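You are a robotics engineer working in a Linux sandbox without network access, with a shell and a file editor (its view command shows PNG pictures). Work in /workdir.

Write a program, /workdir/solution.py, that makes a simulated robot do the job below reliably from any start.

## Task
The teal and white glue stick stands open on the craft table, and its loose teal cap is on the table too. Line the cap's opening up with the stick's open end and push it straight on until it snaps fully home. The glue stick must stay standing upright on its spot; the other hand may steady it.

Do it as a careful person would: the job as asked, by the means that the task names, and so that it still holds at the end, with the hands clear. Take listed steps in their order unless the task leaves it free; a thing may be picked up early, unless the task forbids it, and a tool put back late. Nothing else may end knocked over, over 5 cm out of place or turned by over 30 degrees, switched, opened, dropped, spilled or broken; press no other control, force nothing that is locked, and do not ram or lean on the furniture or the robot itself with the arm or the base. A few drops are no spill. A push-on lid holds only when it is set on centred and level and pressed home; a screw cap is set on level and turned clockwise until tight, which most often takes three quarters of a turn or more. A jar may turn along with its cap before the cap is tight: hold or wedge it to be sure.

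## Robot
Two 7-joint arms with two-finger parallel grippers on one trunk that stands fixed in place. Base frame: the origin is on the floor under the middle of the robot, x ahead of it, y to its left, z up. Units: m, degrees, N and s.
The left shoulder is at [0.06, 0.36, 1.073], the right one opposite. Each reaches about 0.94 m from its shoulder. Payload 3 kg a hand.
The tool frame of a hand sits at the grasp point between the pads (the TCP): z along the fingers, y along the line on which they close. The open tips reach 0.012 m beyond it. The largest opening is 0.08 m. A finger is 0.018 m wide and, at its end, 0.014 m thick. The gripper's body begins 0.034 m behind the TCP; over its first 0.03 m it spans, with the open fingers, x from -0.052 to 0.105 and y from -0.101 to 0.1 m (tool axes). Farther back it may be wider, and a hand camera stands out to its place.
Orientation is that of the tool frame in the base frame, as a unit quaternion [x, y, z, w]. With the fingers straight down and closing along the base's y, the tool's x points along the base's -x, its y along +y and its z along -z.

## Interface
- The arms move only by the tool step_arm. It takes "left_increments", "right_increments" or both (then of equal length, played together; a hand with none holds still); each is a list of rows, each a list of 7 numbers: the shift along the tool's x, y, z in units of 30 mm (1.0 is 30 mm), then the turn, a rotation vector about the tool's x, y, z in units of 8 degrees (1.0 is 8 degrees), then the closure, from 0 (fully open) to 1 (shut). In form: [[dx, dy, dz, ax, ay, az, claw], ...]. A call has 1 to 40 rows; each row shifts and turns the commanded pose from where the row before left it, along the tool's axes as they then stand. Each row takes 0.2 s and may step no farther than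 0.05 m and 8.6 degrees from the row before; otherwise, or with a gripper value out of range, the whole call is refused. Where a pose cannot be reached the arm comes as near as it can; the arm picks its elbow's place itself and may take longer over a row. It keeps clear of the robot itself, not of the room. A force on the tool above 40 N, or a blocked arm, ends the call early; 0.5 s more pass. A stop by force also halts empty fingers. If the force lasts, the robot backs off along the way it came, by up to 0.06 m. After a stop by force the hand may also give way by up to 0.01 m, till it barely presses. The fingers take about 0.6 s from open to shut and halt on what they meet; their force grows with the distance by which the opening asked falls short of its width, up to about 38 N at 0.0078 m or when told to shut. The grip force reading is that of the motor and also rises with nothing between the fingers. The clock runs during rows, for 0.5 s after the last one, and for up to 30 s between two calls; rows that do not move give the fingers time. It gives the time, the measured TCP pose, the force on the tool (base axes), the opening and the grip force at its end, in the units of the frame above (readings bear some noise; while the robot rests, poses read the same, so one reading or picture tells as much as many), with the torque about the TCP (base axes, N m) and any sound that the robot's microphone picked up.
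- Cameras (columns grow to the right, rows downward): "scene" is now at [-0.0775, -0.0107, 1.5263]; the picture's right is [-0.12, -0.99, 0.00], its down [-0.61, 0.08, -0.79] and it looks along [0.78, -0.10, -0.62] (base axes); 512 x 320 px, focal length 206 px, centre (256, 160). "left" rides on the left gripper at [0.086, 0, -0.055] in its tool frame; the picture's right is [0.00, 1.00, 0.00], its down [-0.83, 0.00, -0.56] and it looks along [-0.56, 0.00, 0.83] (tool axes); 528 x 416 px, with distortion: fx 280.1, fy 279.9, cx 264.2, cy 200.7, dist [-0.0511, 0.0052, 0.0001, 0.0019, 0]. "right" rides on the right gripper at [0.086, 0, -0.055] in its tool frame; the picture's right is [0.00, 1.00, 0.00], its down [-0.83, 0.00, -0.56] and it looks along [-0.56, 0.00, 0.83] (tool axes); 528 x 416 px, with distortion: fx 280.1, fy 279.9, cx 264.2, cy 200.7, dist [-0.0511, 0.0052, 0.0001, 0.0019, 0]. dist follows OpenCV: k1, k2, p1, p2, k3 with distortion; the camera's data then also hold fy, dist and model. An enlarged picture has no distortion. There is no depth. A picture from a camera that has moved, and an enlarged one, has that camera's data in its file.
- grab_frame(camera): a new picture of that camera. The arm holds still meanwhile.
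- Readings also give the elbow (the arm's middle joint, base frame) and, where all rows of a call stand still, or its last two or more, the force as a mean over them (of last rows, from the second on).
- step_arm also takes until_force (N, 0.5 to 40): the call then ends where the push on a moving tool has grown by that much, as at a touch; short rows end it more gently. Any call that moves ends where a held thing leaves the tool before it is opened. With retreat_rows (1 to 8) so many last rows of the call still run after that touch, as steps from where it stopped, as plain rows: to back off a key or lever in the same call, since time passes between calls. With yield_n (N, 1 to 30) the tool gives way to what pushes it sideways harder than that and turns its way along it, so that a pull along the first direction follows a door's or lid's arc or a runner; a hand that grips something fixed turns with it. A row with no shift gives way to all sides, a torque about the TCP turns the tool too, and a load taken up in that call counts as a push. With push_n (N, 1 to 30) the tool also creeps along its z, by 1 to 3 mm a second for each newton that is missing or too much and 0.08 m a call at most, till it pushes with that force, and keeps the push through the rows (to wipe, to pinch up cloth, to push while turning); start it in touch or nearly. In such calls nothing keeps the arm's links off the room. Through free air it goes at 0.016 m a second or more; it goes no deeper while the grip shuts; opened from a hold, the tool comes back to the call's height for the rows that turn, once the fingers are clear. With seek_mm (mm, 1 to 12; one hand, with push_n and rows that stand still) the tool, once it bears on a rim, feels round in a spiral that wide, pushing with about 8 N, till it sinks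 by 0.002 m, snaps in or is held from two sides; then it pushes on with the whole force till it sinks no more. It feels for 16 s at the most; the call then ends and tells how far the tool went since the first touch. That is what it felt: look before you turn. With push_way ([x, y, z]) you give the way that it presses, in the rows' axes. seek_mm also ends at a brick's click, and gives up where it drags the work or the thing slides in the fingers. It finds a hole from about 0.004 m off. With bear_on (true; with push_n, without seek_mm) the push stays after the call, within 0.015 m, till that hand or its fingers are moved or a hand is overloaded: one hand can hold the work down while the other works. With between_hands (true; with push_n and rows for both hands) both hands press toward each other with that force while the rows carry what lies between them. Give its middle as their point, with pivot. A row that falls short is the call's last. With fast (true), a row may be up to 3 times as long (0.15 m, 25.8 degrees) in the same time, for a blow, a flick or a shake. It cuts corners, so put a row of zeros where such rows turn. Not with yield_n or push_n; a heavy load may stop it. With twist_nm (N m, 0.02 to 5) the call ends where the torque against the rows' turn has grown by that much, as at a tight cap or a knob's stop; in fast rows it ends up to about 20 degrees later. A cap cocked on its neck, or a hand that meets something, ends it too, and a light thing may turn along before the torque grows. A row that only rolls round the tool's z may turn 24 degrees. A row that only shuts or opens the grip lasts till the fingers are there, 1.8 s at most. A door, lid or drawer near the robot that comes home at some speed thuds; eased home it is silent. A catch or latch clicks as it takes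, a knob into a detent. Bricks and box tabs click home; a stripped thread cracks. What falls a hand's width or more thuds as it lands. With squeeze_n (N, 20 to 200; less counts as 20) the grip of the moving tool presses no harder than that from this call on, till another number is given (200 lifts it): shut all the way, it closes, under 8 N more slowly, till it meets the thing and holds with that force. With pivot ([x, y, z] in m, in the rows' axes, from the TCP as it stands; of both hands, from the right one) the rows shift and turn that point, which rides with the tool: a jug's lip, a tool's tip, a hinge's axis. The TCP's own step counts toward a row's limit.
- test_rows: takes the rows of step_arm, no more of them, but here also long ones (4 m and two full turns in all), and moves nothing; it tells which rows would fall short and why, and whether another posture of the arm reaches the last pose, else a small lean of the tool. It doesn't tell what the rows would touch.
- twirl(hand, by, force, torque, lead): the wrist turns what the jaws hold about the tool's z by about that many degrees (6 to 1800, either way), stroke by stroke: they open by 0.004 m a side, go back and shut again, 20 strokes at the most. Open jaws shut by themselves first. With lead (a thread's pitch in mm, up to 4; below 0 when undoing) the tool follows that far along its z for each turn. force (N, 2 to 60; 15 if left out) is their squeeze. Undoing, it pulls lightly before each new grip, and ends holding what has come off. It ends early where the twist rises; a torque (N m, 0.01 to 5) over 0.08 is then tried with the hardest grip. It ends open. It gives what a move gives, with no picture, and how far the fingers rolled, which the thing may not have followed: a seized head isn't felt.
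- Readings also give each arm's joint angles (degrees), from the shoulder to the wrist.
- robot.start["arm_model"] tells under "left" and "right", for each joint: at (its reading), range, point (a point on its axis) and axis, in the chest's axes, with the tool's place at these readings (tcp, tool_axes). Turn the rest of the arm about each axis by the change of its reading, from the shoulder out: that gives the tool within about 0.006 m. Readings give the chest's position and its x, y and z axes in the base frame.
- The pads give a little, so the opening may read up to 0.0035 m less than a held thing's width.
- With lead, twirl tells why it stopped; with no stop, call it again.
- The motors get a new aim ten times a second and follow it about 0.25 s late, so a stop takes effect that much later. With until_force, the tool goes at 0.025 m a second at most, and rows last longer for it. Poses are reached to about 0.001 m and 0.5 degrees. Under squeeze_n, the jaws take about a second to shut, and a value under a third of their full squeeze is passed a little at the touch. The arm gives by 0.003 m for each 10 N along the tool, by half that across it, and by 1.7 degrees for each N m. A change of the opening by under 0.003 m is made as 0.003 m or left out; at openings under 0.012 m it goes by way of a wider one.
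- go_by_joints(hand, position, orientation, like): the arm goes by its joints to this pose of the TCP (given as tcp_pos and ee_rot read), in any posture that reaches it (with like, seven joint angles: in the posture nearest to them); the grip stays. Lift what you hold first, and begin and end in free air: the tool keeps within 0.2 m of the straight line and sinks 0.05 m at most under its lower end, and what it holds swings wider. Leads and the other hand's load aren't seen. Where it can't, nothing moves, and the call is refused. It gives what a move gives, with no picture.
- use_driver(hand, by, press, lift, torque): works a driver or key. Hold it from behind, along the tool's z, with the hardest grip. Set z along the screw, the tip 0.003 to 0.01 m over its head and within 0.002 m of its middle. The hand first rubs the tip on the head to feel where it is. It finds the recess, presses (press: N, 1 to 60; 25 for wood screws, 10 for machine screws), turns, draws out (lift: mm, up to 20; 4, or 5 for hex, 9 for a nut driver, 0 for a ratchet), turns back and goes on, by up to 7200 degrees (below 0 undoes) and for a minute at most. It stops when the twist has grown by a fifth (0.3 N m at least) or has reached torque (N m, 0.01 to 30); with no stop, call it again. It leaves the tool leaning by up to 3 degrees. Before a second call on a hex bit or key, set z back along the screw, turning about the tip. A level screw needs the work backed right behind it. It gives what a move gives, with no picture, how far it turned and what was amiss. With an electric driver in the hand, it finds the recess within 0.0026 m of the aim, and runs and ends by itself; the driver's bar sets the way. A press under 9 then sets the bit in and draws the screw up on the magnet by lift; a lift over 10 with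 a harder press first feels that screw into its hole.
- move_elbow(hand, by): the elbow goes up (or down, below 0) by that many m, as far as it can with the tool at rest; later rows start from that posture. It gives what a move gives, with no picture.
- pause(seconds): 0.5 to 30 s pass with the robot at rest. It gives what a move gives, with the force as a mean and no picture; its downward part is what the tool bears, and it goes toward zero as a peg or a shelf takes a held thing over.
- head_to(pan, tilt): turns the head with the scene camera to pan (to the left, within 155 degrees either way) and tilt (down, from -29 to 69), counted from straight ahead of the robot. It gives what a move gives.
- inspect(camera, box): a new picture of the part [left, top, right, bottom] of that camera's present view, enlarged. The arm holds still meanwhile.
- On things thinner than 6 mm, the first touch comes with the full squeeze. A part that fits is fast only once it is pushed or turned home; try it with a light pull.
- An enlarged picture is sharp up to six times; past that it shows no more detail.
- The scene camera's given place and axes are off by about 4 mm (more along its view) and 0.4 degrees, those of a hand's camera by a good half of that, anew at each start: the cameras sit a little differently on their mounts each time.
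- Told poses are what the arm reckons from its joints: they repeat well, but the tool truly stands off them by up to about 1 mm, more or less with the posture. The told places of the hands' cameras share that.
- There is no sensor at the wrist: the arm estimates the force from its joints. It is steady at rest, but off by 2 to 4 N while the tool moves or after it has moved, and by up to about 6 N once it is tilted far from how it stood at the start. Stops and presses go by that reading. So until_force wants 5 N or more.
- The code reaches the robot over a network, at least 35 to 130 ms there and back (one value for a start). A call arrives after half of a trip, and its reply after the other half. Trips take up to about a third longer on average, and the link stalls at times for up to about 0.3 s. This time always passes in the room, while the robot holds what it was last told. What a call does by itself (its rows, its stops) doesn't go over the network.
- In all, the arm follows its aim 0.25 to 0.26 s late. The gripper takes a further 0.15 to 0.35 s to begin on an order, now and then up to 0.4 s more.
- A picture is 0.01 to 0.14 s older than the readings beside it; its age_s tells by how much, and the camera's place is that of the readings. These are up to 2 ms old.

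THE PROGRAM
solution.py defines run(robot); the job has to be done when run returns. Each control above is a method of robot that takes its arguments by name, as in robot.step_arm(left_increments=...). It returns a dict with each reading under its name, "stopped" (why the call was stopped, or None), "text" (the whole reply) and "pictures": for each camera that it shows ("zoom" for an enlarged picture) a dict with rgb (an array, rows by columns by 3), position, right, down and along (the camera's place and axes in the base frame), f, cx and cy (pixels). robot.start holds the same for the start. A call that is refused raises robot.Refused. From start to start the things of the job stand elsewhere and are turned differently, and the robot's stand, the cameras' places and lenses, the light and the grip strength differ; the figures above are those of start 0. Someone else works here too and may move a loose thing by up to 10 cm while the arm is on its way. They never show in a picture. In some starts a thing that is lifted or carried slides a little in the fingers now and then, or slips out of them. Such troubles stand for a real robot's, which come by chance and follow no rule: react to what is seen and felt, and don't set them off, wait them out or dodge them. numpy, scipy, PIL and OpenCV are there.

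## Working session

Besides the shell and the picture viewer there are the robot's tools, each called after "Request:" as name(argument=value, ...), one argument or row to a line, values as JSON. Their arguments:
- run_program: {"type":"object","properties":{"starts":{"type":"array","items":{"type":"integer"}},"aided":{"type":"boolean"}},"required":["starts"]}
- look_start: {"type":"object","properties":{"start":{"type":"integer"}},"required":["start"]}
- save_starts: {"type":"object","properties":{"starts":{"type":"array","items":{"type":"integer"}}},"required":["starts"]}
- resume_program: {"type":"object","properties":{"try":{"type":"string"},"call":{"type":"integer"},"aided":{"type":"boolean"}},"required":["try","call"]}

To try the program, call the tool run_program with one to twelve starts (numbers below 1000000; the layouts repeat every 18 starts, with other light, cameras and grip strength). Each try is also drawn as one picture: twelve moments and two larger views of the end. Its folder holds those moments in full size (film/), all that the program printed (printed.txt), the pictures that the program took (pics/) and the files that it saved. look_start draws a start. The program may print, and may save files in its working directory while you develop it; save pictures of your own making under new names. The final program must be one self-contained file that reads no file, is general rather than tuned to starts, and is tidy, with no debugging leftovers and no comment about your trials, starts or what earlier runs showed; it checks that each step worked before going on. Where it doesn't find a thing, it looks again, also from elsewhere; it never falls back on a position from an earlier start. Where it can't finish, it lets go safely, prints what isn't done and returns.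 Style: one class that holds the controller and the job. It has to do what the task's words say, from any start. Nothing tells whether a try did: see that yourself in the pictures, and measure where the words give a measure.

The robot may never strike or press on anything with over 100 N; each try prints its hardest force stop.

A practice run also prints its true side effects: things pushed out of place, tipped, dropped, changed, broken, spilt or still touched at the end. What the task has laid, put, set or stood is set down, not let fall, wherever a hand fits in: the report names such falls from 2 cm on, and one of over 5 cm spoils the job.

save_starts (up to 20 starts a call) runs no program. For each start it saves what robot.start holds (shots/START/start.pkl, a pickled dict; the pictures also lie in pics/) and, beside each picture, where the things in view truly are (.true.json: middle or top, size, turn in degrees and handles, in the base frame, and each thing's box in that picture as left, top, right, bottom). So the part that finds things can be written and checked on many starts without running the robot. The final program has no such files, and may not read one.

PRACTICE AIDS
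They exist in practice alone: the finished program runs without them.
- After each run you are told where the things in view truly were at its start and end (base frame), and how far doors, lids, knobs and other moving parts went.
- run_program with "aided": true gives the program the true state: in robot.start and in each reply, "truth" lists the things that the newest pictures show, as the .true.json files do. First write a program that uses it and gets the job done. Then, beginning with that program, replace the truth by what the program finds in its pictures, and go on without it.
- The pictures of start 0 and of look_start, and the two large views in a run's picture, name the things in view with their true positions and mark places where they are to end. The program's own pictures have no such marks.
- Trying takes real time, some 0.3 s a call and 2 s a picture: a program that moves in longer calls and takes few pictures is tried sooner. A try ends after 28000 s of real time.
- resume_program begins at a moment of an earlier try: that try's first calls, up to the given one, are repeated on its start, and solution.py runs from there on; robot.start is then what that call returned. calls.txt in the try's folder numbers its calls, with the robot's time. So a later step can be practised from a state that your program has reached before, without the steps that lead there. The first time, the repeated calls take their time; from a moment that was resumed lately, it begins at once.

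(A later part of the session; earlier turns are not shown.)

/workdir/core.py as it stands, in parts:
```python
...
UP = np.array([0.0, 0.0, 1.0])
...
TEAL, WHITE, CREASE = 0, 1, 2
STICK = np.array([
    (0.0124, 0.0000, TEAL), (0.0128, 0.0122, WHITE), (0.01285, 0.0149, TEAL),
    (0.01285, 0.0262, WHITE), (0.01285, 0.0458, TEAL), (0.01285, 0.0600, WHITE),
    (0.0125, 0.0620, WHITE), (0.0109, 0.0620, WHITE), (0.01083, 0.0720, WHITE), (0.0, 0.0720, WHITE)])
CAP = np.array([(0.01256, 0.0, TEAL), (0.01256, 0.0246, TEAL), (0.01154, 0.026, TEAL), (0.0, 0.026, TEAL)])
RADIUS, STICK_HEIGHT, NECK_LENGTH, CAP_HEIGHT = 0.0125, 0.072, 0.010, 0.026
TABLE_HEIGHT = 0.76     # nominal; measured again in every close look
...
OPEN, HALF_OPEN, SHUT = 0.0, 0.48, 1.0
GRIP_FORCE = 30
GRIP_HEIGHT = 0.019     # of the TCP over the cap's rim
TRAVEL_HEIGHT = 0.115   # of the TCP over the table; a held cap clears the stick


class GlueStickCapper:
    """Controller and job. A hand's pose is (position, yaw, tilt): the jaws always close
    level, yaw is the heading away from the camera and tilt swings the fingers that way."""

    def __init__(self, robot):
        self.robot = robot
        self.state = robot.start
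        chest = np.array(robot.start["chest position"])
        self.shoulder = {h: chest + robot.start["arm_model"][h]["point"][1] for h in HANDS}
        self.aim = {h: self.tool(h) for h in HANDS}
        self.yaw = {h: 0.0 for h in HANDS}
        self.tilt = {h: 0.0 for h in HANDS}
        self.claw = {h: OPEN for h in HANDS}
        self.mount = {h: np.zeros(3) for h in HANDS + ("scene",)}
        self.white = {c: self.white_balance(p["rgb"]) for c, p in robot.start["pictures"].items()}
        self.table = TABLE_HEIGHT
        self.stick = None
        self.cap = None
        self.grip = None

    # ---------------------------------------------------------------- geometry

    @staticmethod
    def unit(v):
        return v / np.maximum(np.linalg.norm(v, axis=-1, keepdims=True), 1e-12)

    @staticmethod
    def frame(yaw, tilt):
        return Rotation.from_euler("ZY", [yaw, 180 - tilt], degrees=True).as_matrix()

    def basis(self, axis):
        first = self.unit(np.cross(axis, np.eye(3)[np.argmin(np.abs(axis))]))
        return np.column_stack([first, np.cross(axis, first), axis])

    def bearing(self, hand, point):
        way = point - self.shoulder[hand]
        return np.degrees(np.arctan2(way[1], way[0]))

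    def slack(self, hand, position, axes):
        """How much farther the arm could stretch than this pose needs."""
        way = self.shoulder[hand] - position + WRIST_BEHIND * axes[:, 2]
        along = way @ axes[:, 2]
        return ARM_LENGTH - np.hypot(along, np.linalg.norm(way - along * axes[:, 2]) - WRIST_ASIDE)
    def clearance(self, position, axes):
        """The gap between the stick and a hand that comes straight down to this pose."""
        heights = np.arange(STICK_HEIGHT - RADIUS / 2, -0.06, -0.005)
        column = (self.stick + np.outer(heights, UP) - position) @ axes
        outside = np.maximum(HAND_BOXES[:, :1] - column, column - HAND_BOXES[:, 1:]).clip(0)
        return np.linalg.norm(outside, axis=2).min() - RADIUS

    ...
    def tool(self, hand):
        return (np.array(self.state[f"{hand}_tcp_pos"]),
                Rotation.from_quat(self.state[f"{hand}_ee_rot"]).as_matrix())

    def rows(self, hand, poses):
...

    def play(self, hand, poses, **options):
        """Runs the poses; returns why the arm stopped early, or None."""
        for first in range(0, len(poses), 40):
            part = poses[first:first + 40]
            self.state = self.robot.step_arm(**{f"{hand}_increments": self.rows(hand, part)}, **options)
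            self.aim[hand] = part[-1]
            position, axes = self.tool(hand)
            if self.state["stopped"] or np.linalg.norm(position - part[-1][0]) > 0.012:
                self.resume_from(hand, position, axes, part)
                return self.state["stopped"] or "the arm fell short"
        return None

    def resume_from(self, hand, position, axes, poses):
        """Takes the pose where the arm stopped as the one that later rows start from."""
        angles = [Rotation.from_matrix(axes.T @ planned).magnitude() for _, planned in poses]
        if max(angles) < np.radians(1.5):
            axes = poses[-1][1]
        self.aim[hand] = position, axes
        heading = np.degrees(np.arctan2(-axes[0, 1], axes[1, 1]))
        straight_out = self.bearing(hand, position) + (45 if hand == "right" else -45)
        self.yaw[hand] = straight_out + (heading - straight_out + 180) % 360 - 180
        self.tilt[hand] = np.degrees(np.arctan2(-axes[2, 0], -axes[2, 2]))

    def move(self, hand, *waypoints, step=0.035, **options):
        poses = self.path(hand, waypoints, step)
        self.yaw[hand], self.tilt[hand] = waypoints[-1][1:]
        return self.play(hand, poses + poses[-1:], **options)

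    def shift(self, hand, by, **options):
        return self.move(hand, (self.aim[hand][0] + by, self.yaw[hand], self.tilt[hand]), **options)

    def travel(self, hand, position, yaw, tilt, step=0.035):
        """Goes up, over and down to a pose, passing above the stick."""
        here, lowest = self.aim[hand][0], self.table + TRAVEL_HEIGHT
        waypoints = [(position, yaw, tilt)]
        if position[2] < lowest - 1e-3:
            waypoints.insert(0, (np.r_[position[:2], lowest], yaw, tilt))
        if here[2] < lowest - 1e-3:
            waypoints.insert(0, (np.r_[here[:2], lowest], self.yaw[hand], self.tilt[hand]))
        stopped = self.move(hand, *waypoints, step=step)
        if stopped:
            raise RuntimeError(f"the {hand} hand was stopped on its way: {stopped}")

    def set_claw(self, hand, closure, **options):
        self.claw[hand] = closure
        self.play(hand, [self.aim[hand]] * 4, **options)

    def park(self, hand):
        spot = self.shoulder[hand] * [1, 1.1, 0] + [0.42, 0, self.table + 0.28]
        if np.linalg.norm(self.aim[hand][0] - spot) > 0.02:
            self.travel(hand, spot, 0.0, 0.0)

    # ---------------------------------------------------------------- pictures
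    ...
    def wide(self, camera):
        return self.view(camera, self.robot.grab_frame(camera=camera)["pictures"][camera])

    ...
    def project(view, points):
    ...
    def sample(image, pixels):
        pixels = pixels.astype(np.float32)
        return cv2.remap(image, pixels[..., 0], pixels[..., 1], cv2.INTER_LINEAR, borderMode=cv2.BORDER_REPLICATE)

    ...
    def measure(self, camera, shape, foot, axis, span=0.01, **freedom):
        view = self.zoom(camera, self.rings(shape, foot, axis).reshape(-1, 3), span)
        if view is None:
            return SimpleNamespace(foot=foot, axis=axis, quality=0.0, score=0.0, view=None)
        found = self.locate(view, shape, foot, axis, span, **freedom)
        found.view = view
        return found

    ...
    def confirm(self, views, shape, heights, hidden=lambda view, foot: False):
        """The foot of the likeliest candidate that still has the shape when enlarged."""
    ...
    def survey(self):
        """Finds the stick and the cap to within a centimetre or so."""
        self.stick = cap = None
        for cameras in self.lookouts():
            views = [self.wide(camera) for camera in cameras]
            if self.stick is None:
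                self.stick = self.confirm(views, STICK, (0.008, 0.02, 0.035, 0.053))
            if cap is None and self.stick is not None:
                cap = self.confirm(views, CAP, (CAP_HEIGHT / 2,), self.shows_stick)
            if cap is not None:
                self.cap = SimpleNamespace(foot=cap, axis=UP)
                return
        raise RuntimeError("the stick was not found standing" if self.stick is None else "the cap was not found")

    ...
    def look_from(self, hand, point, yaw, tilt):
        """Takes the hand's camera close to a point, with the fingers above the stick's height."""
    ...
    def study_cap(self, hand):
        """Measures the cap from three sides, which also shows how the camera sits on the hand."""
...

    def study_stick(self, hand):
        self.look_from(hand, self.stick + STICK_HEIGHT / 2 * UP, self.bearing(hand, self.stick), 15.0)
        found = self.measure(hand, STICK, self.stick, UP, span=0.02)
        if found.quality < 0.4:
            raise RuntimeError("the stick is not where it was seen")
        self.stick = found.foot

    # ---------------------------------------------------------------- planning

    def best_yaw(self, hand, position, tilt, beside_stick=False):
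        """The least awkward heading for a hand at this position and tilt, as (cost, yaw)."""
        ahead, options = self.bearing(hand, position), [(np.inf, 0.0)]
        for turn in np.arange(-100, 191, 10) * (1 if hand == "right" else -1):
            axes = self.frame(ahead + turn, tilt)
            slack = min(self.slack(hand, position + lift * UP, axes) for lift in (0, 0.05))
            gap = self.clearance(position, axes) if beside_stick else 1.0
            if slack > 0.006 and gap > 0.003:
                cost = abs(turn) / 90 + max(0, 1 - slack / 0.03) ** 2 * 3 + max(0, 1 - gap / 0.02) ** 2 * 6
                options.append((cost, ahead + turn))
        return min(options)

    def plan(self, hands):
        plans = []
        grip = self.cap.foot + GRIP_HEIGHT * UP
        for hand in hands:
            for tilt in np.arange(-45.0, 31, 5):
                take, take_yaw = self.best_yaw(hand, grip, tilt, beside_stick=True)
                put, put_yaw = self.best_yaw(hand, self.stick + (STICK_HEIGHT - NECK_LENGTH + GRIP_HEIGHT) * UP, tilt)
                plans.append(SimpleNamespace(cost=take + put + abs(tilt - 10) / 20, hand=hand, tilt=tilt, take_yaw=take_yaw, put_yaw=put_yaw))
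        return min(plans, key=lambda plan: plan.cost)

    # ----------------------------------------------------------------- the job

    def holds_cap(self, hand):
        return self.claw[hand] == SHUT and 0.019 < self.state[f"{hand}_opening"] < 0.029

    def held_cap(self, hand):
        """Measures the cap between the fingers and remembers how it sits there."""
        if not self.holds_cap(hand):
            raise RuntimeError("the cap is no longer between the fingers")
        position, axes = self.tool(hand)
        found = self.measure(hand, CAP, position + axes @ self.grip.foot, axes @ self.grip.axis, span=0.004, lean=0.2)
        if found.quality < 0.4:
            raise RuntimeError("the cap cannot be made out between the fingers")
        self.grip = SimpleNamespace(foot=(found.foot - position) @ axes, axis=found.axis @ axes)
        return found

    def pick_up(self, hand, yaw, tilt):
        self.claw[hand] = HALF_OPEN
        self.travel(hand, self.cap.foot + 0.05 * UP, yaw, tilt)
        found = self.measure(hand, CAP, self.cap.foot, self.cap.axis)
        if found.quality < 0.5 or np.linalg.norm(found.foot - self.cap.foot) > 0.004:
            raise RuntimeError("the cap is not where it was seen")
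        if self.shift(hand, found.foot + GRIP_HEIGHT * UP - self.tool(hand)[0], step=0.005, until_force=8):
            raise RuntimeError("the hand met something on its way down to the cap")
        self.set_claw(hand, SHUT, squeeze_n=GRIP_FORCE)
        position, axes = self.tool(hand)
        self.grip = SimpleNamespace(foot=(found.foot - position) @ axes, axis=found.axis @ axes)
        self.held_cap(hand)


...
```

View /workdir/runs/006_start0/film.png

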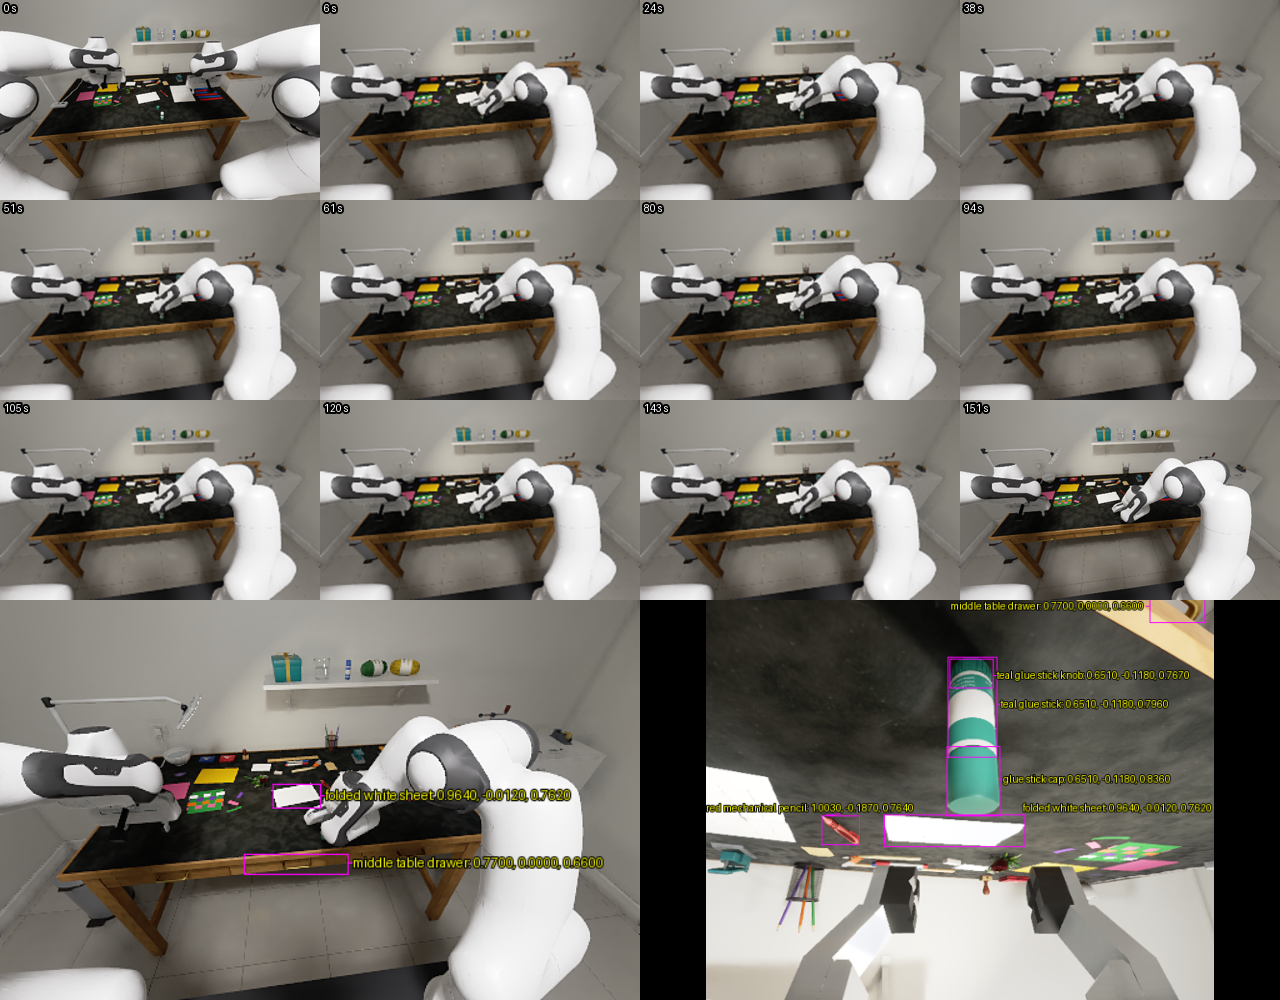

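```bash
cd /workdir && cp core.py core_v0.py && python3 - <<'EOF'
s=open('core.py').read()

# ---- shapes
s=s.replace('''    (0.0124, 0.0000, TEAL), (0.0128, 0.0122, WHITE), (0.01285, 0.0149, TEAL),
    (0.01285, 0.0262, WHITE), (0.01285, 0.0458, TEAL), (0.01285, 0.0600, WHITE),
    (0.0125, 0.0620, WHITE), (0.0109, 0.0620, WHITE), (0.01083, 0.0720, WHITE), (0.0, 0.0720, WHITE)])
''','''    (0.01245, 0.0000, TEAL), (0.01285, 0.0123, WHITE), (0.0129, 0.0150, TEAL),
    (0.0129, 0.0263, WHITE), (0.0129, 0.0460, TEAL), (0.0129, 0.0602, WHITE),
    (0.01255, 0.0622, WHITE), (0.01094, 0.0622, WHITE), (0.01087, 0.0723, WHITE), (0.0, 0.0723, WHITE)])
BARREL = np.vstack([STICK[:7], (0.0, 0.0622, WHITE)])
''')
s=s.replace("RADIUS, STICK_HEIGHT, NECK_LENGTH, CAP_HEIGHT = 0.0125, 0.072, 0.010, 0.026","RADIUS, STICK_HEIGHT, SEAT_HEIGHT, CAP_HEIGHT = 0.0125, 0.0723, 0.0628, 0.026")
s=s.replace('''TRAVEL_HEIGHT = 0.115   # of the TCP over the table; a held cap clears the stick
''','''TRAVEL_HEIGHT = 0.115   # of the TCP over the table; a held cap clears the stick
HOVER = 0.025           # of the cap's rim over the neck while both are measured
MOST_PUSH = 33.0
TILTS = np.arange(-45.0, 31, 5)     # the hand clears the table at these
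ROUNDS = 12
''')

a=s.index('    def play(self'); b=s.index('    def resume_from')
s=s[:a]+'''    def play(self, hand, poses, **options):
        """Runs the poses; returns why the arm stopped early, or None."""
        for first in range(0, len(poses), 40):
            part = poses[first:first + 40]
            self.state = self.robot.step_arm(**{f"{hand}_increments": self.rows(hand, part)}, **options)
            self.aim[hand] = part[-1]
            if self.state["stopped"]:
                self.resume(hand, part)
                return self.state["stopped"]
        return None

'''+s[b:]
s=s.replace('''    def resume_from(self, hand, position, axes, poses):
        """Takes the pose where the arm stopped as the one that later rows start from."""
        angles = [Rotation.from_matrix(axes.T @ planned).magnitude() for _, planned in poses]
        if max(angles) < np.radians(1.5):
            axes = poses[-1][1]
''','''    def resume(self, hand, poses):
        """Takes the pose where the arm is as the one that later rows start from."""
        position, axes = self.tool(hand)
        if max(self.angle(axes, planned) for _, planned in poses) < 1.5:
            axes = poses[-1][1]
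''')
s=s.replace('''    def basis(self, axis):''','''    @staticmethod
    def heading(yaw):
        return np.array([np.cos(np.radians(yaw)), np.sin(np.radians(yaw)), 0.0])

    @staticmethod
    def angle(axes, other_axes):
        return np.degrees(Rotation.from_matrix(axes.T @ other_axes).magnitude())

    def pitch(self, axis, yaw):
        """How far an axis leans from upright, in the sense in which a hand at this yaw tilts."""
        return np.degrees(np.arctan2(-axis @ self.heading(yaw), axis[2]))

    def basis(self, axis):''')
a=s.index('    def travel(self'); b=s.index('    def set_claw')
s=s[:a]+'''    def travel(self, hand, position, yaw, tilt, step=0.035):
        """Goes up, over and down to a pose, passing above the stick."""
        here, lowest = self.aim[hand][0], self.table + TRAVEL_HEIGHT
        waypoints = [(position, yaw, tilt)]
        if np.linalg.norm((position - here)[:2]) > 0.01:
            if position[2] < lowest - 1e-3:
                waypoints.insert(0, (np.r_[position[:2], lowest], yaw, tilt))
            if here[2] < lowest - 1e-3:
                waypoints.insert(0, (np.r_[here[:2], lowest], self.yaw[hand], self.tilt[hand]))
        for _ in range(2):
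            stopped = self.move(hand, *waypoints, step=step)
            if stopped:
                raise RuntimeError(f"the {hand} hand was stopped on its way: {stopped}")
            reached, axes = self.tool(hand)
            if np.linalg.norm(reached - position) < 0.004 and self.angle(axes, self.aim[hand][1]) < 2:
                return
            self.resume(hand, [self.aim[hand]])
            waypoints = waypoints[-1:]
        raise RuntimeError(f"the {hand} hand cannot reach where it has to go")

'''+s[b:]

a=s.index('    # ---------------------------------------------------------------- planning')
s=s[:a]+'''    # ---------------------------------------------------------------- planning

    def postures(self, hand, position, tilts, along=None):
        """The usable ways to hold the hand at a position, each with a cost for its awkwardness.
        along is a level direction that the heading has to follow or oppose."""
        ahead, side = self.bearing(hand, position), 1 if hand == "right" else -1
        turns = np.arange(-100.0, 191, 10)
        if along is not None:
            turns = side * (np.degrees(np.arctan2(along[1], along[0])) - ahead) % 180 + np.array([-180, 0, 180])
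        beside_stick = 0.01 < np.linalg.norm((position - self.stick)[:2]) < 0.2
        found = []
        for tilt in tilts:
            for turn in turns[(turns >= -100) & (turns <= 190)]:
                axes = self.frame(ahead + side * turn, tilt)
                slack = min(self.slack(hand, position + lift * UP, axes) for lift in (0, 0.05))
                gap = self.clearance(position, axes) if beside_stick and slack > 0 else 1.0
                if slack > 0.006 and gap > 0.003:
                    cost = abs(turn) / 90 + max(0, 1 - slack / 0.03) ** 2 * 3 + max(0, 1 - gap / 0.02) ** 2 * 6
                    found.append(SimpleNamespace(cost=cost, yaw=ahead + side * turn, tilt=tilt))
        return sorted(found, key=lambda posture: posture.cost)

    def grip_point(self, cap):
        point = cap.foot + GRIP_HEIGHT * cap.axis
        return np.r_[point[:2], max(point[2], self.table + GRIP_HEIGHT - 0.001)]

    def capping(self, hand, tilt):
        return self.postures(hand, self.stick + (SEAT_HEIGHT + GRIP_HEIGHT) * UP, [tilt])

    def direct_plans(self, foot):
        """Ways to take a cap that stands at this foot straight to the stick."""
        return [SimpleNamespace(cost=take.cost + put.cost + abs(tilt - 10) / 20, hand=hand, take=take, put=put, spot=None)
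                for hand in HANDS for tilt in TILTS[TILTS >= -10]
                for put in self.capping(hand, tilt)[:1]
                for take in self.postures(hand, foot + GRIP_HEIGHT * UP, [tilt])[:1]]

    def is_bare(self, spot):
        """Whether a picture shows nothing but table top round a spot."""
        patch = np.array([(x, y, 0) for x in np.arange(-6, 7) for y in np.arange(-6, 7) if np.hypot(x, y) < 6.1]) / 100
        for view in self.views:
            pixels, known = self.project(view, spot + patch), self.project(view, self.stick + patch)
            if view.camera in HANDS and ((pixels > 0) & (pixels < view.size - 1)).all():
                colours = self.sample(view.image, pixels[None])[0]
                top = np.median(self.sample(view.image, known[None])[0], 0)
                if (np.abs(colours - top) < 0.7 * top + 12).all():
                    return True
        return False

    def free_spot(self):
        """A bare place on the table, clear of the stick and as near to both arms as there is one."""
        spots = [np.array([x, y, self.table]) for x in np.arange(0.45, 0.85, 0.02) for y in np.arange(-0.3, 0.31, 0.02)]
        spots.sort(key=lambda spot: max(np.linalg.norm(spot - self.shoulder[hand]) for hand in HANDS))
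        clear = (spot for spot in spots if np.linalg.norm(spot - self.stick) > 0.14 and self.is_bare(spot))
        return next(clear, self.cap.foot * [1, 1, 0] + self.table * UP)

    def detour_plans(self):
        """Ways to set the cap down at a handier place, or nearer to upright."""
        spot, plans = self.free_spot(), []
        lying = abs(self.cap.axis[2]) < 0.7
        for hand in HANDS:
            puts = self.postures(hand, spot + GRIP_HEIGHT * UP, TILTS)
            homeward = self.unit((self.shoulder[hand] - spot) * [1, 1, 0])
            for tilt in TILTS:
                for take in self.postures(hand, self.grip_point(self.cap), [tilt], self.cap.axis if lying else None)[:2]:
                    pitch = self.pitch(self.cap.axis, take.yaw) - tilt
                    for put in puts:
                        quarters = round((pitch + put.tilt) / 90)
                        lean = abs(pitch + put.tilt - 90 * quarters)
                        closed_end = -np.sin(quarters * np.pi / 2) * self.heading(put.yaw)
                        left_to_do = (0, 8, 20, 8)[quarters % 4] + 12 * max(0, -closed_end @ homeward)
                        if lean < 17:
                            cost = take.cost + put.cost + lean / 10 + abs(tilt) / 100 + left_to_do
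                            plans.append(SimpleNamespace(cost=cost, hand=hand, take=take, put=put, spot=spot))
        return plans

    def plan(self):
        upright = self.cap.axis[2] > 0.9
        direct = self.direct_plans(self.cap.foot) if upright else []
        best = min(direct, key=lambda plan: plan.cost, default=None)
        if best is None or best.cost > 2.5:
            onward = min((plan.cost for plan in self.direct_plans(self.free_spot())), default=np.inf)
            detour = min(self.detour_plans(), key=lambda plan: plan.cost, default=None)
            if detour is not None and onward < np.inf and (best is None or detour.cost + onward + 1.5 < best.cost):
                best = detour
        if best is None:
            raise RuntimeError("no hand can bring the cap to the stick")
        return best

    # -------------------------------------------------------- handling the cap

    def holds_cap(self, hand):
        return self.claw[hand] == SHUT and 0.019 < self.state[f"{hand}_opening"] < 0.029

    def rim(self, hand):
        """The middle of the held cap's opening."""
        position, axes = self.tool(hand)
        return position + axes @ self.grip.foot

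    def check_grip(self, hand):
        """Measures how the cap sits between the fingers; returns its axis."""
        if not self.holds_cap(hand):
            raise RuntimeError("the cap is not between the fingers")
        position, axes = self.tool(hand)
        for span in (0.004, 0.015):
            found = self.measure(hand, CAP, self.rim(hand), axes @ self.grip.axis, span=span, lean=0.2)
            if found.quality > 0.55:
                self.grip = SimpleNamespace(foot=(found.foot - position) @ axes, axis=found.axis @ axes)
                return found.axis
        raise RuntimeError("the cap cannot be made out between the fingers")

    def pick_up(self, hand, take):
        self.claw[hand] = HALF_OPEN
        self.travel(hand, self.grip_point(self.cap) + 0.032 * UP, take.yaw, take.tilt)
        found = self.measure(hand, CAP, self.cap.foot, self.cap.axis)
        if found.quality < 0.5 or np.linalg.norm(found.foot - self.cap.foot) > 0.004:
            raise RuntimeError("the cap is not where it was seen")
        if self.shift(hand, self.grip_point(found) - self.tool(hand)[0], step=0.005, until_force=8):
            raise RuntimeError("the hand met something on its way down to the cap")
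        self.set_claw(hand, SHUT, squeeze_n=GRIP_FORCE)
        position, axes = self.tool(hand)
        self.grip = SimpleNamespace(foot=(found.foot - position) @ axes, axis=found.axis @ axes)
        self.check_grip(hand)

    def release(self, hand):
        self.set_claw(hand, HALF_OPEN)
        self.shift(hand, max(0.03, self.table + TRAVEL_HEIGHT - self.aim[hand][0][2]) * UP, step=0.015)

    def set_down(self, hand, spot, yaw, tilt):
        self.travel(hand, spot + (GRIP_HEIGHT + 0.02) * UP, yaw, tilt, step=0.025)
        self.shift(hand, -0.03 * UP, step=0.003, until_force=5)
        self.release(hand)

    def steer(self, hand, target, height):
        """Aims the cap's rim at a height, and takes out most of its sideways error from the target."""
        position, axes = self.aim[hand]
        by = 0.6 * (target - self.rim(hand))
        by[2] = height - (position + axes @ self.grip.foot)[2]
        stopped = self.shift(hand, by, step=0.002)
        if stopped or not self.holds_cap(hand):
            raise RuntimeError(f"the cap was lost or jammed at the stick: {stopped}")

    def line_up(self, hand, put):
        """Holds the cap level over the stick; returns the middle of the neck's top."""
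        yaw, tilt = put.yaw, put.tilt
        for _ in range(5):
            aside = max(0, 8 - tilt) * 0.0012 * self.heading(yaw)
            rim = self.stick + (STICK_HEIGHT + HOVER) * UP + aside
            self.travel(hand, rim - self.frame(yaw, tilt) @ self.grip.foot, yaw, tilt, step=0.025)
            lean = self.pitch(self.check_grip(hand), yaw)
            found = self.measure(hand, STICK, self.stick, UP)
            if found.quality < 0.45:
                raise RuntimeError("the stick is not where it was seen")
            moved, self.stick = np.linalg.norm(found.foot - self.stick), found.foot
            if abs(lean) < 1.2 and moved < 0.005:
                return self.stick + STICK_HEIGHT * UP
            tilt -= lean
            if not -20 < tilt < 45 or not self.capping(hand, tilt):
                break
        raise RuntimeError("the cap sits askew between the fingers")

    def slip_over(self, hand, put):
        """Lowers the cap lightly until it goes over the neck; returns the neck's top."""
        ahead = self.heading(put.yaw)
        across = np.cross(UP, ahead)
        for offsets in (((0, 0), (0, 0), (1, 0), (-1, 0)), ((0, 0), (0, 1), (0, -1), (2, 0), (-2, 0)),
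                        ((1, 1), (-1, -1), (1, -1), (-1, 1), (3, 0), (-3, 0))):
            mouth = self.line_up(hand, put)
            put.tilt = self.tilt[hand]
            for forward, sideways in offsets:
                target = mouth + 0.0005 * (forward * ahead + sideways * across)
                self.shift(hand, (mouth + 0.007 * UP - self.rim(hand)) * UP, step=0.005)
                self.shift(hand, (target - self.rim(hand)) * [1, 1, 0], step=0.01)
                for gap in (0.0045, 0.0025, 0.001, -0.0035):
                    self.steer(hand, target, mouth[2] + gap)
                self.note_peck(hand, mouth, target)
                if self.rim(hand)[2] < mouth[2] - 0.002:
                    return mouth
        raise RuntimeError("the cap does not go over the neck")

    def note_peck(self, hand, mouth, target):
        pass

    def push_home(self, hand, mouth):
        """Presses straight down, a little harder each step, until the cap snaps; then eases off."""
        rest = self.state[f"{hand}_contact_force"][2]
        line = self.rim(hand)
        height, snapped = mouth[2] - 0.0035, False
        while not snapped and self.state[f"{hand}_contact_force"][2] - rest < MOST_PUSH and height > mouth[2] - 0.04:
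            height -= 0.002
            self.steer(hand, line, height)
            snapped = "snap" in str(self.state.get("heard"))
        while height < self.rim(hand)[2] - 0.001:
            height = min(height + 0.003, self.rim(hand)[2] - 0.0005)
            self.steer(hand, line, height)
        return snapped

    def is_capped(self, hand):
        """Whether a close look shows the stick upright with the cap down on its shoulder."""
        self.look_from(hand, self.stick + SEAT_HEIGHT * UP, self.yaw[hand], 25.0)
        barrel = self.measure(hand, BARREL, self.stick, UP, lean=0.05)
        cap = self.measure(hand, CAP, self.stick + SEAT_HEIGHT * UP, UP, lean=0.05)
        off = np.linalg.norm(cap.foot - barrel.foot - SEAT_HEIGHT * UP)
        return min(barrel.quality, cap.quality) > 0.45 and off < 0.003 and cap.axis[2] > 0.995

    # ----------------------------------------------------------------- the job

    def take_turn(self, hand):
        for other in HANDS:
            if other != hand:
                self.park(other)

    def attempt(self):
        """One go at the job; False if it only took the cap to a better place."""
        self.survey()
        hand = self.plan().hand
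        self.take_turn(hand)
        self.study_cap(hand)
        if np.linalg.norm(self.stick - self.cap.foot) < 0.22:
            self.study_stick(hand)
        plan = self.plan()
        if plan.hand != hand:
            hand = plan.hand
            self.take_turn(hand)
            self.study_cap(hand)
        self.pick_up(hand, plan.take)
        if plan.spot is not None:
            self.set_down(hand, plan.spot, plan.put.yaw, plan.put.tilt)
            return False
        snapped = self.push_home(hand, self.slip_over(hand, plan.put))
        self.release(hand)
        if not (self.is_capped(hand) and snapped):
            raise RuntimeError("the cap is not home")
        return True

    def run(self):
        for _ in range(3):
            if self.attempt():
                break
        for hand in HANDS:
            self.park(hand)


def run(robot):
    GlueStickCapper(robot).run()
'''
s=s.replace('''            views = [self.wide(camera) for camera in cameras]
            if self.stick is None:
                self.stick = self.confirm(views, STICK,''','''            views = [self.wide(camera) for camera in cameras]
            self.views = views + self.views[:6]
            if self.stick is None:
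                self.stick = self.confirm(views, STICK,''')
s=s.replace('''        self.grip = None
''','''        self.grip = None
        self.views = []
''',1)
open('core.py','w').write(s)
EOF
cat > dev_plan.py <<'EOF'
import pickle,json,numpy as np,time
from types import SimpleNamespace
from core import *
for s in range(18):
    d=pickle.load(open(f'shots/{s}/start.pkl','rb')); th={}
    for c in ['scene','left','right']:
        for t in json.load(open(f'shots/{s}/pics/000_{c}.true.json'))['things']: th[t['name']]=t
    cap=np.array(th['glue stick cap']['centre']) if 'glue stick cap' in th else np.array([.78,-.1,.773]); st=np.array(th['teal glue stick']['centre'])
    g=GlueStickCapper(SimpleNamespace(start=d)); g.stick=st-[0,0,.036]; g.cap=SimpleNamespace(foot=cap-[0,0,.013],axis=UP)
    g.views=[g.view(c,d['pictures'][c]) for c in d['pictures']]
    t=time.time(); p=g.plan()
    print(s,'stick',st[:2],'cap',cap[:2],p.hand,'cost %.2f'%p.cost,'take %.0f/%.0f put %.0f/%.0f'%(p.take.yaw-g.bearing(p.hand,cap),p.take.tilt,p.put.yaw-g.bearing(p.hand,st if p.spot is None else p.spot),p.put.tilt),p.spot,round(time.time()-t,2),'free',g.free_spot().round(2))
EOF
python3 dev_plan.py
```

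```text
0 stick [ 0.65  -0.119] cap [ 0.78 -0.1 ] right cost 0.11 take 10/10 put 0/10 None 0.04 free [0.67 0.02 0.76]
1 stick [ 0.733 -0.073] cap [ 0.78 -0.1 ] right cost 2.04 take -20/-5 put 0/-5 None 0.04 free [0.67 0.06 0.76]
2 stick [0.633 0.131] cap [ 0.78 -0.1 ] right cost 0.00 take 0/10 put 0/10 None 0.04 free [ 0.67 -0.02  0.76]
3 stick [0.794 0.344] cap [ 0.78 -0.1 ] left cost 1.06 take 0/30 put 0/30 None 0.03 free [0.65 0.   0.76]
4 stick [0.812 0.077] cap [ 0.78 -0.15] right cost 1.20 take 0/30 put 0/30 None 0.02 free [0.67 0.   0.76]
5 stick [ 0.722 -0.057] cap [ 0.78 -0.05] right cost 2.19 take 10/0 put 0/0 None 0.04 free [0.67 0.08 0.76]
6 stick [0.816 0.299] cap [ 0.78 -0.1 ] left cost 1.06 take 0/30 put 0/30 None 0.02 free [0.67 0.   0.76]
7 stick [0.79  0.226] cap [ 0.78 -0.1 ] left cost 1.06 take 0/30 put 0/30 None 0.02 free [0.65 0.   0.76]
8 stick [0.887 0.17 ] cap [ 0.78 -0.15] right cost 0.00 take 0/0 put 0/0 [6.50000000e-01 2.77555756e-16 7.60000000e-01] 0.44 free [0.65 0.   0.76]
9 stick [0.751 0.152] cap [ 0.78 -0.15] right cost 0.98 take 0/25 put 0/25 None 0.02 free [0.65 0.   0.76]
10 stick [0.813 0.104] cap [ 0.78 -0.15] right cost 0.00 take 0/0 put 0/0 [6.70000000e-01 2.77555756e-16 7.60000000e-01] 0.52 free [0.67 0.   0.76]
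11 stick [ 0.646 -0.046] cap [ 0.73 -0.1 ] right cost 0.16 take -10/10 put 0/10 None 0.04 free [0.61 0.1  0.76]
12 stick [ 0.713 -0.082] cap [ 0.78 -0.1 ] right cost 0.79 take 0/0 put 0/0 None 0.05 free [0.71 0.06 0.76]
13 stick [0.841 0.292] cap [ 0.78 -0.1 ] left cost 1.05 take 0/30 put 0/30 None 0.03 free [0.67 0.   0.76]
14 stick [0.62  0.156] cap [ 0.78 -0.15] right cost 0.00 take 0/10 put 0/10 None 0.03 free [0.67 0.   0.76]
15 stick [ 0.848 -0.102] cap [ 0.78 -0.05] right cost 0.41 take -10/15 put 0/15 None 0.03 free [0.67 0.   0.76]
16 stick [0.707 0.269] cap [ 0.73 -0.05] left cost 0.00 take 0/10 put 0/10 None 0.03 free [0.61 0.   0.76]
17 stick [0.827 0.264] cap [ 0.73 -0.05] left cost 0.00 take 0/10 put 0/10 None 0.03 free [0.61 0.   0.76]
```

```bash
cd /workdir && cat > devtail.py <<'EOF'


import pickle as _pickle, os as _os, traceback as _tb
_LOG = open('log.txt', 'w')
def L(*a):
    print(*[np.round(x, 2) if isinstance(x, (np.ndarray, float)) else x for x in a], file=_LOG, flush=True)

class Spy:
    def __init__(s, robot):
        s.r = robot; s.start = robot.start; s.Refused = robot.Refused; s.n = 0
    def __getattr__(s, name):
        def call(**kw):
            out = getattr(s.r, name)(**kw); s.n += 1
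            if name in ('step_arm', 'pause'):
                h = 'left' if 'left_increments' in kw else 'right'
                opts = {k: v for k, v in kw.items() if 'increments' not in k}
                extra = {k: v for k, v in out.items() if not k.startswith(('stopped in', 'left', 'right', 'chest', 'head', 'time', 'truth', 'text', 'pictures')) and v}
                L(f'  #{s.n} t={out["time_s"]}', h, np.array(out[h + '_tcp_pos']) * 1000, 'F', out[h + '_contact_force'], 'open', round(out[h + '_opening'] * 1000, 1), out[h + '_finger_force'], opts or '', str(extra)[:330] if extra else '')
            return out
        return call

class Dev(GlueStickCapper):
    fits = []
    def locate(s, view, shape, foot, axis, span, **kw):
        f = super().locate(view, shape, foot, axis, span, **kw)
        L(f'    #{s.robot.n} fit', {4: 'cap', 10: 'stick', 8: 'barrel'}.get(len(shape), len(shape)), f.foot * 1000, 'axis', f.axis * 57.3, 'q', f.quality, 'score', f.score)
        s.fits.append((s.robot.n, view.camera, view.eye, view.axes, view.focal, view.centre, len(shape), foot, axis, f.foot, f.axis, f.quality))
        _pickle.dump(s.fits, open('fits.pkl', 'wb'))
        return f
    def survey(s):
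        super().survey(); L('SURVEY', s.stick * 1000, s.cap.foot * 1000)
    def plan(s):
        p = super().plan(); L('PLAN', p.hand, round(p.cost, 2), 'take', round(p.take.yaw), p.take.tilt, 'put', round(p.put.yaw), p.put.tilt, p.spot); return p
    def study_cap(s, h):
        super().study_cap(h); L('STUDY mount', s.mount[h] * 1000, s.cap.foot * 1000, s.cap.axis)
    def steer(s, h, target, height):
        super().steer(h, target, height)
        s.last = getattr(s, 'now', None); s.now = s.rim(h)
        L('      steer err', (s.rim(h) - target)[:2] * 1000, 'rim z', s.rim(h)[2] * 1000, 'aim', height * 1000)
        if height < s.stick[2] + STICK_HEIGHT - 0.003 and not getattr(s, 'pushing', False):
            hd = s.heading(s.yaw[h]); sd = np.cross(UP, hd); m = s.stick + STICK_HEIGHT * UP
            b, a = (s.last - m) * 1000, (s.now - m) * 1000
            L('PECK', h, 'tilt %.0f before %.2f %.2f after %.2f %.2f depth %.2f' % (s.tilt[h], b @ hd, b @ sd, a @ hd, a @ sd, -a[2]), 'IN' if a[2] < -2 else 'MISS')
    def push_home(s, h, mouth):
        s.pushing = True
        r = super().push_home(h, mouth); s.pushing = False
        L('PUSH snapped', r, 'depth', (mouth - s.rim(h))[2] * 1000); return r
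    def is_capped(s, h):
        r = super().is_capped(h); L('CAPPED', r); return r
    def attempt(s):
        try:
            return super().attempt()
        except Exception as e:
            L('SETBACK', repr(e)); raise

def run(robot):
    Dev(Spy(robot)).run()
EOF
cat core.py devtail.py > solution.py
```

```text
(no output)
```

Request:
run_program(
  starts=[1,3,8,16],
)

```text
start 1: the program ran to its end; ended at 55 s after 45 calls; force stops 0; side effects: none; picture: runs/007_start1/film.png
truly, at the start (base frame, m): teal glue stick middle [0.733, -0.073, 0.796], turned 22.0 degrees; teal glue stick knob middle [0.733, -0.073, 0.767], turned to -0.0 degrees (shut 0.0, open 540.0); lamp head middle [0.934, 0.357, 1.208], turned to 0.0 degrees (shut 0.0, open 45.0); glue stick cap middle [0.78, -0.1, 0.773], turned -90.0 degrees
truly, at the end (base frame, m): teal glue stick middle [0.731, -0.074, 0.796], turned 22.0 degrees
truly, parts that move: teal glue stick knob turns from 0 (shut) to 540 (open) degrees: -0 at the start, -0 to -0 on the way, -0 at the end; lamp head turns from 0 (shut) to 45 (open) degrees: 0 at the start, 0 to 0 on the way, 0 at the end; middle table drawer slides from 0 (shut) to 320 (open) mm: 0 at the start, 0 to 0 on the way, 0 at the end; right table drawer slides from 0 (shut) to 320 (open) mm: 0 at the start, 0 to 0 on the way, 0 at the end

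start 3: the program crashed; ended at 53 s after 47 calls; force stops 0; side effects: none; picture: runs/007_start3/film.png
truly, at the start (base frame, m): teal glue stick middle [0.794, 0.344, 0.796], turned -89.0 degrees; glue stick cap middle [0.78, -0.1, 0.773], turned -90.0 degrees; teal glue stick knob middle [0.794, 0.344, 0.767], turned to -0.0 degrees (shut 0.0, open 540.0)
truly, at the end (base frame, m): teal glue stick middle [0.792, 0.346, 0.796], turned -88.0 degrees; glue stick cap middle [0.792, 0.346, 0.836], turned -60.0 degrees; teal glue stick knob middle [0.792, 0.346, 0.767], turned to -0.0 degrees (shut 0.0, open 540.0); green paper offcut middle [0.885, 0.275, 0.761], its own corners [[0.865, 0.304, 0.761], [0.895, 0.241, 0.762], [0.905, 0.246, 0.762], [0.876, 0.309, 0.761]], 100% lying open; pink woven strip middle [0.925, 0.415, 0.76], its own corners [[0.904, 0.495, 0.76], [0.921, 0.333, 0.76], [0.946, 0.336, 0.76], [0.929, 0.497, 0.76]], 100% lying open; pink paper offcut middle [0.935, 0.285, 0.761], its own corners [[0.941, 0.313, 0.761], [0.913, 0.266, 0.761], [0.93, 0.256, 0.761], [0.957, 0.304, 0.761]], 100% lying open; orange woven strip middle [0.955, 0.418, 0.761], its own corners [[0.934, 0.5, 0.761], [0.951, 0.335, 0.761], [0.976, 0.337, 0.761], [0.959, 0.502, 0.761]], 100% lying open; woven paper mat middle [0.97, 0.42, 0.761], its own corners [[0.878, 0.486, 0.76], [0.893, 0.337, 0.76], [1.062, 0.354, 0.76], [1.047, 0.504, 0.76]], 100% lying open; purple woven strip middle [0.985, 0.422, 0.761], its own corners [[0.964, 0.501, 0.76], [0.981, 0.34, 0.76], [1.006, 0.342, 0.76], [0.989, 0.503, 0.76]], 100% lying open; purple paper offcut middle [0.995, 0.262, 0.761], its own corners [[0.971, 0.261, 0.761], [1.013, 0.246, 0.762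], [1.019, 0.263, 0.762], [0.977, 0.278, 0.761]], 100% lying open; left table drawer middle [0.77, 0.49, 0.66], slid to -0.0 (shut 0.0, open 0.32); white woven strip middle [1.015, 0.425, 0.761], its own corners [[0.994, 0.506, 0.761], [1.011, 0.341, 0.761], [1.036, 0.344, 0.76], [1.018, 0.509, 0.76]], 100% lying open; lamp head middle [0.934, 0.357, 1.208], turned to 0.0 degrees (shut 0.0, open 45.0); artificial rose posy middle [1.106, 0.19, 0.781], turned -90.0 degrees; pink sheet middle [1.07, 0.61, 0.76], its own corners [[0.99, 0.677, 0.76], [1.003, 0.53, 0.76], [1.15, 0.543, 0.76], [1.137, 0.69, 0.76]], 100% lying open; middle table drawer middle [0.77, 0.0, 0.66], slid to 0.0 (shut 0.0, open 0.32)
truly, parts that move: teal glue stick knob turns from 0 (shut) to 540 (open) degrees: -0 at the start, -0 to -0 on the way, -0 at the end; middle table drawer slides from 0 (shut) to 320 (open) mm: 0 at the start, 0 to 0 on the way, 0 at the end; right table drawer slides from 0 (shut) to 320 (open) mm: 0 at the start, 0 to 0 on the way, 0 at the end; left table drawer slides from 0 (shut) to 320 (open) mm: -0 at the start, -0 to -0 on the way, -0 at the end; lamp head turns from 0 (shut) to 45 (open) degrees: 0 at the start, 0 to 0 on the way, 0 at the end
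Traceback (most recent call last):
  File "solution.py", line 837, in run
    Dev(Spy(robot)).run()
    ~~~~~~~~~~~~~~~~~~~^^
  File "solution.py", line 773, in run
    if self.attempt():
       ~~~~~~~~~~~~^^
  File "solution.py", line 832, in attempt
    return super().attempt()
           ~~~~~~~~~~~~~~~^^
  File "solution.py", line 768, in attempt
    raise RuntimeError("the cap is not home")
RuntimeError: the cap is not home

start 8: the program ran to its end; ended at 89 s after 69 calls; force stops 0; side effects: none; picture: runs/007_start8/film.png
truly, at the start (base frame, m): teal glue stick middle [0.887, 0.17, 0.796], turned -170.0 degrees; glue stick cap middle [0.78, -0.15, 0.773], turned -90.0 degrees; lamp head middle [0.934, 0.307, 1.208], turned to 0.0 degrees (shut 0.0, open 45.0)
truly, at the end (base frame, m): teal glue stick middle [0.886, 0.172, 0.796], turned -170.0 degrees
truly, parts that move: lamp head turns from 0 (shut) to 45 (open) degrees: 0 at the start, 0 to 0 on the way, 0 at the end; middle table drawer slides from 0 (shut) to 320 (open) mm: 0 at the start, 0 to 0 on the way, 0 at the end; teal glue stick knob turns from 0 (shut) to 540 (open) degrees: -0 at the start, -0 to -0 on the way, -0 at the end; right table drawer slides from 0 (shut) to 320 (open) mm: 0 at the start, 0 to 0 on the way, 0 at the end; left table drawer slides from 0 (shut) to 320 (open) mm: -0 at the start, -0 to -0 on the way, -0 at the end

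start 16: the program ran to its end; ended at 53 s after 46 calls; force stops 0; side effects: none; picture: runs/007_start16/film.png
truly, at the start (base frame, m): teal glue stick middle [0.707, 0.269, 0.796], turned -83.0 degrees; teal glue stick knob middle [0.707, 0.269, 0.767], turned to -0.0 degrees (shut 0.0, open 540.0); glue stick cap middle [0.73, -0.05, 0.773], turned -90.0 degrees; lamp head middle [0.884, 0.407, 1.208], turned to 0.0 degrees (shut 0.0, open 45.0); green paper offcut middle [0.835, 0.325, 0.761], its own corners [[0.815, 0.354, 0.761], [0.845, 0.291, 0.762], [0.856, 0.296, 0.762], [0.826, 0.359, 0.761]], 100% lying open
truly, at the end (base frame, m): teal glue stick middle [0.706, 0.269, 0.796], turned -82.0 degrees; glue stick cap middle [0.706, 0.269, 0.836], turned -67.0 degrees; teal glue stick knob middle [0.706, 0.269, 0.767], turned to -0.0 degrees (shut 0.0, open 540.0); lamp head middle [0.884, 0.407, 1.208], turned to 0.0 degrees (shut 0.0, open 45.0)
truly, parts that move: teal glue stick knob turns from 0 (shut) to 540 (open) degrees: -0 at the start, -0 to -0 on the way, -0 at the end; lamp head turns from 0 (shut) to 45 (open) degrees: 0 at the start, 0 to 0 on the way, 0 at the end; middle table drawer slides from 0 (shut) to 320 (open) mm: 0 at the start, 0 to 0 on the way, 0 at the end; right table drawer slides from 0 (shut) to 320 (open) mm: 0 at the start, 0 to 0 on the way, 0 at the end; left table drawer slides from 0 (shut) to 320 (open) mm: -0 at the start, -0 to -0 on the way, -0 at the end
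```

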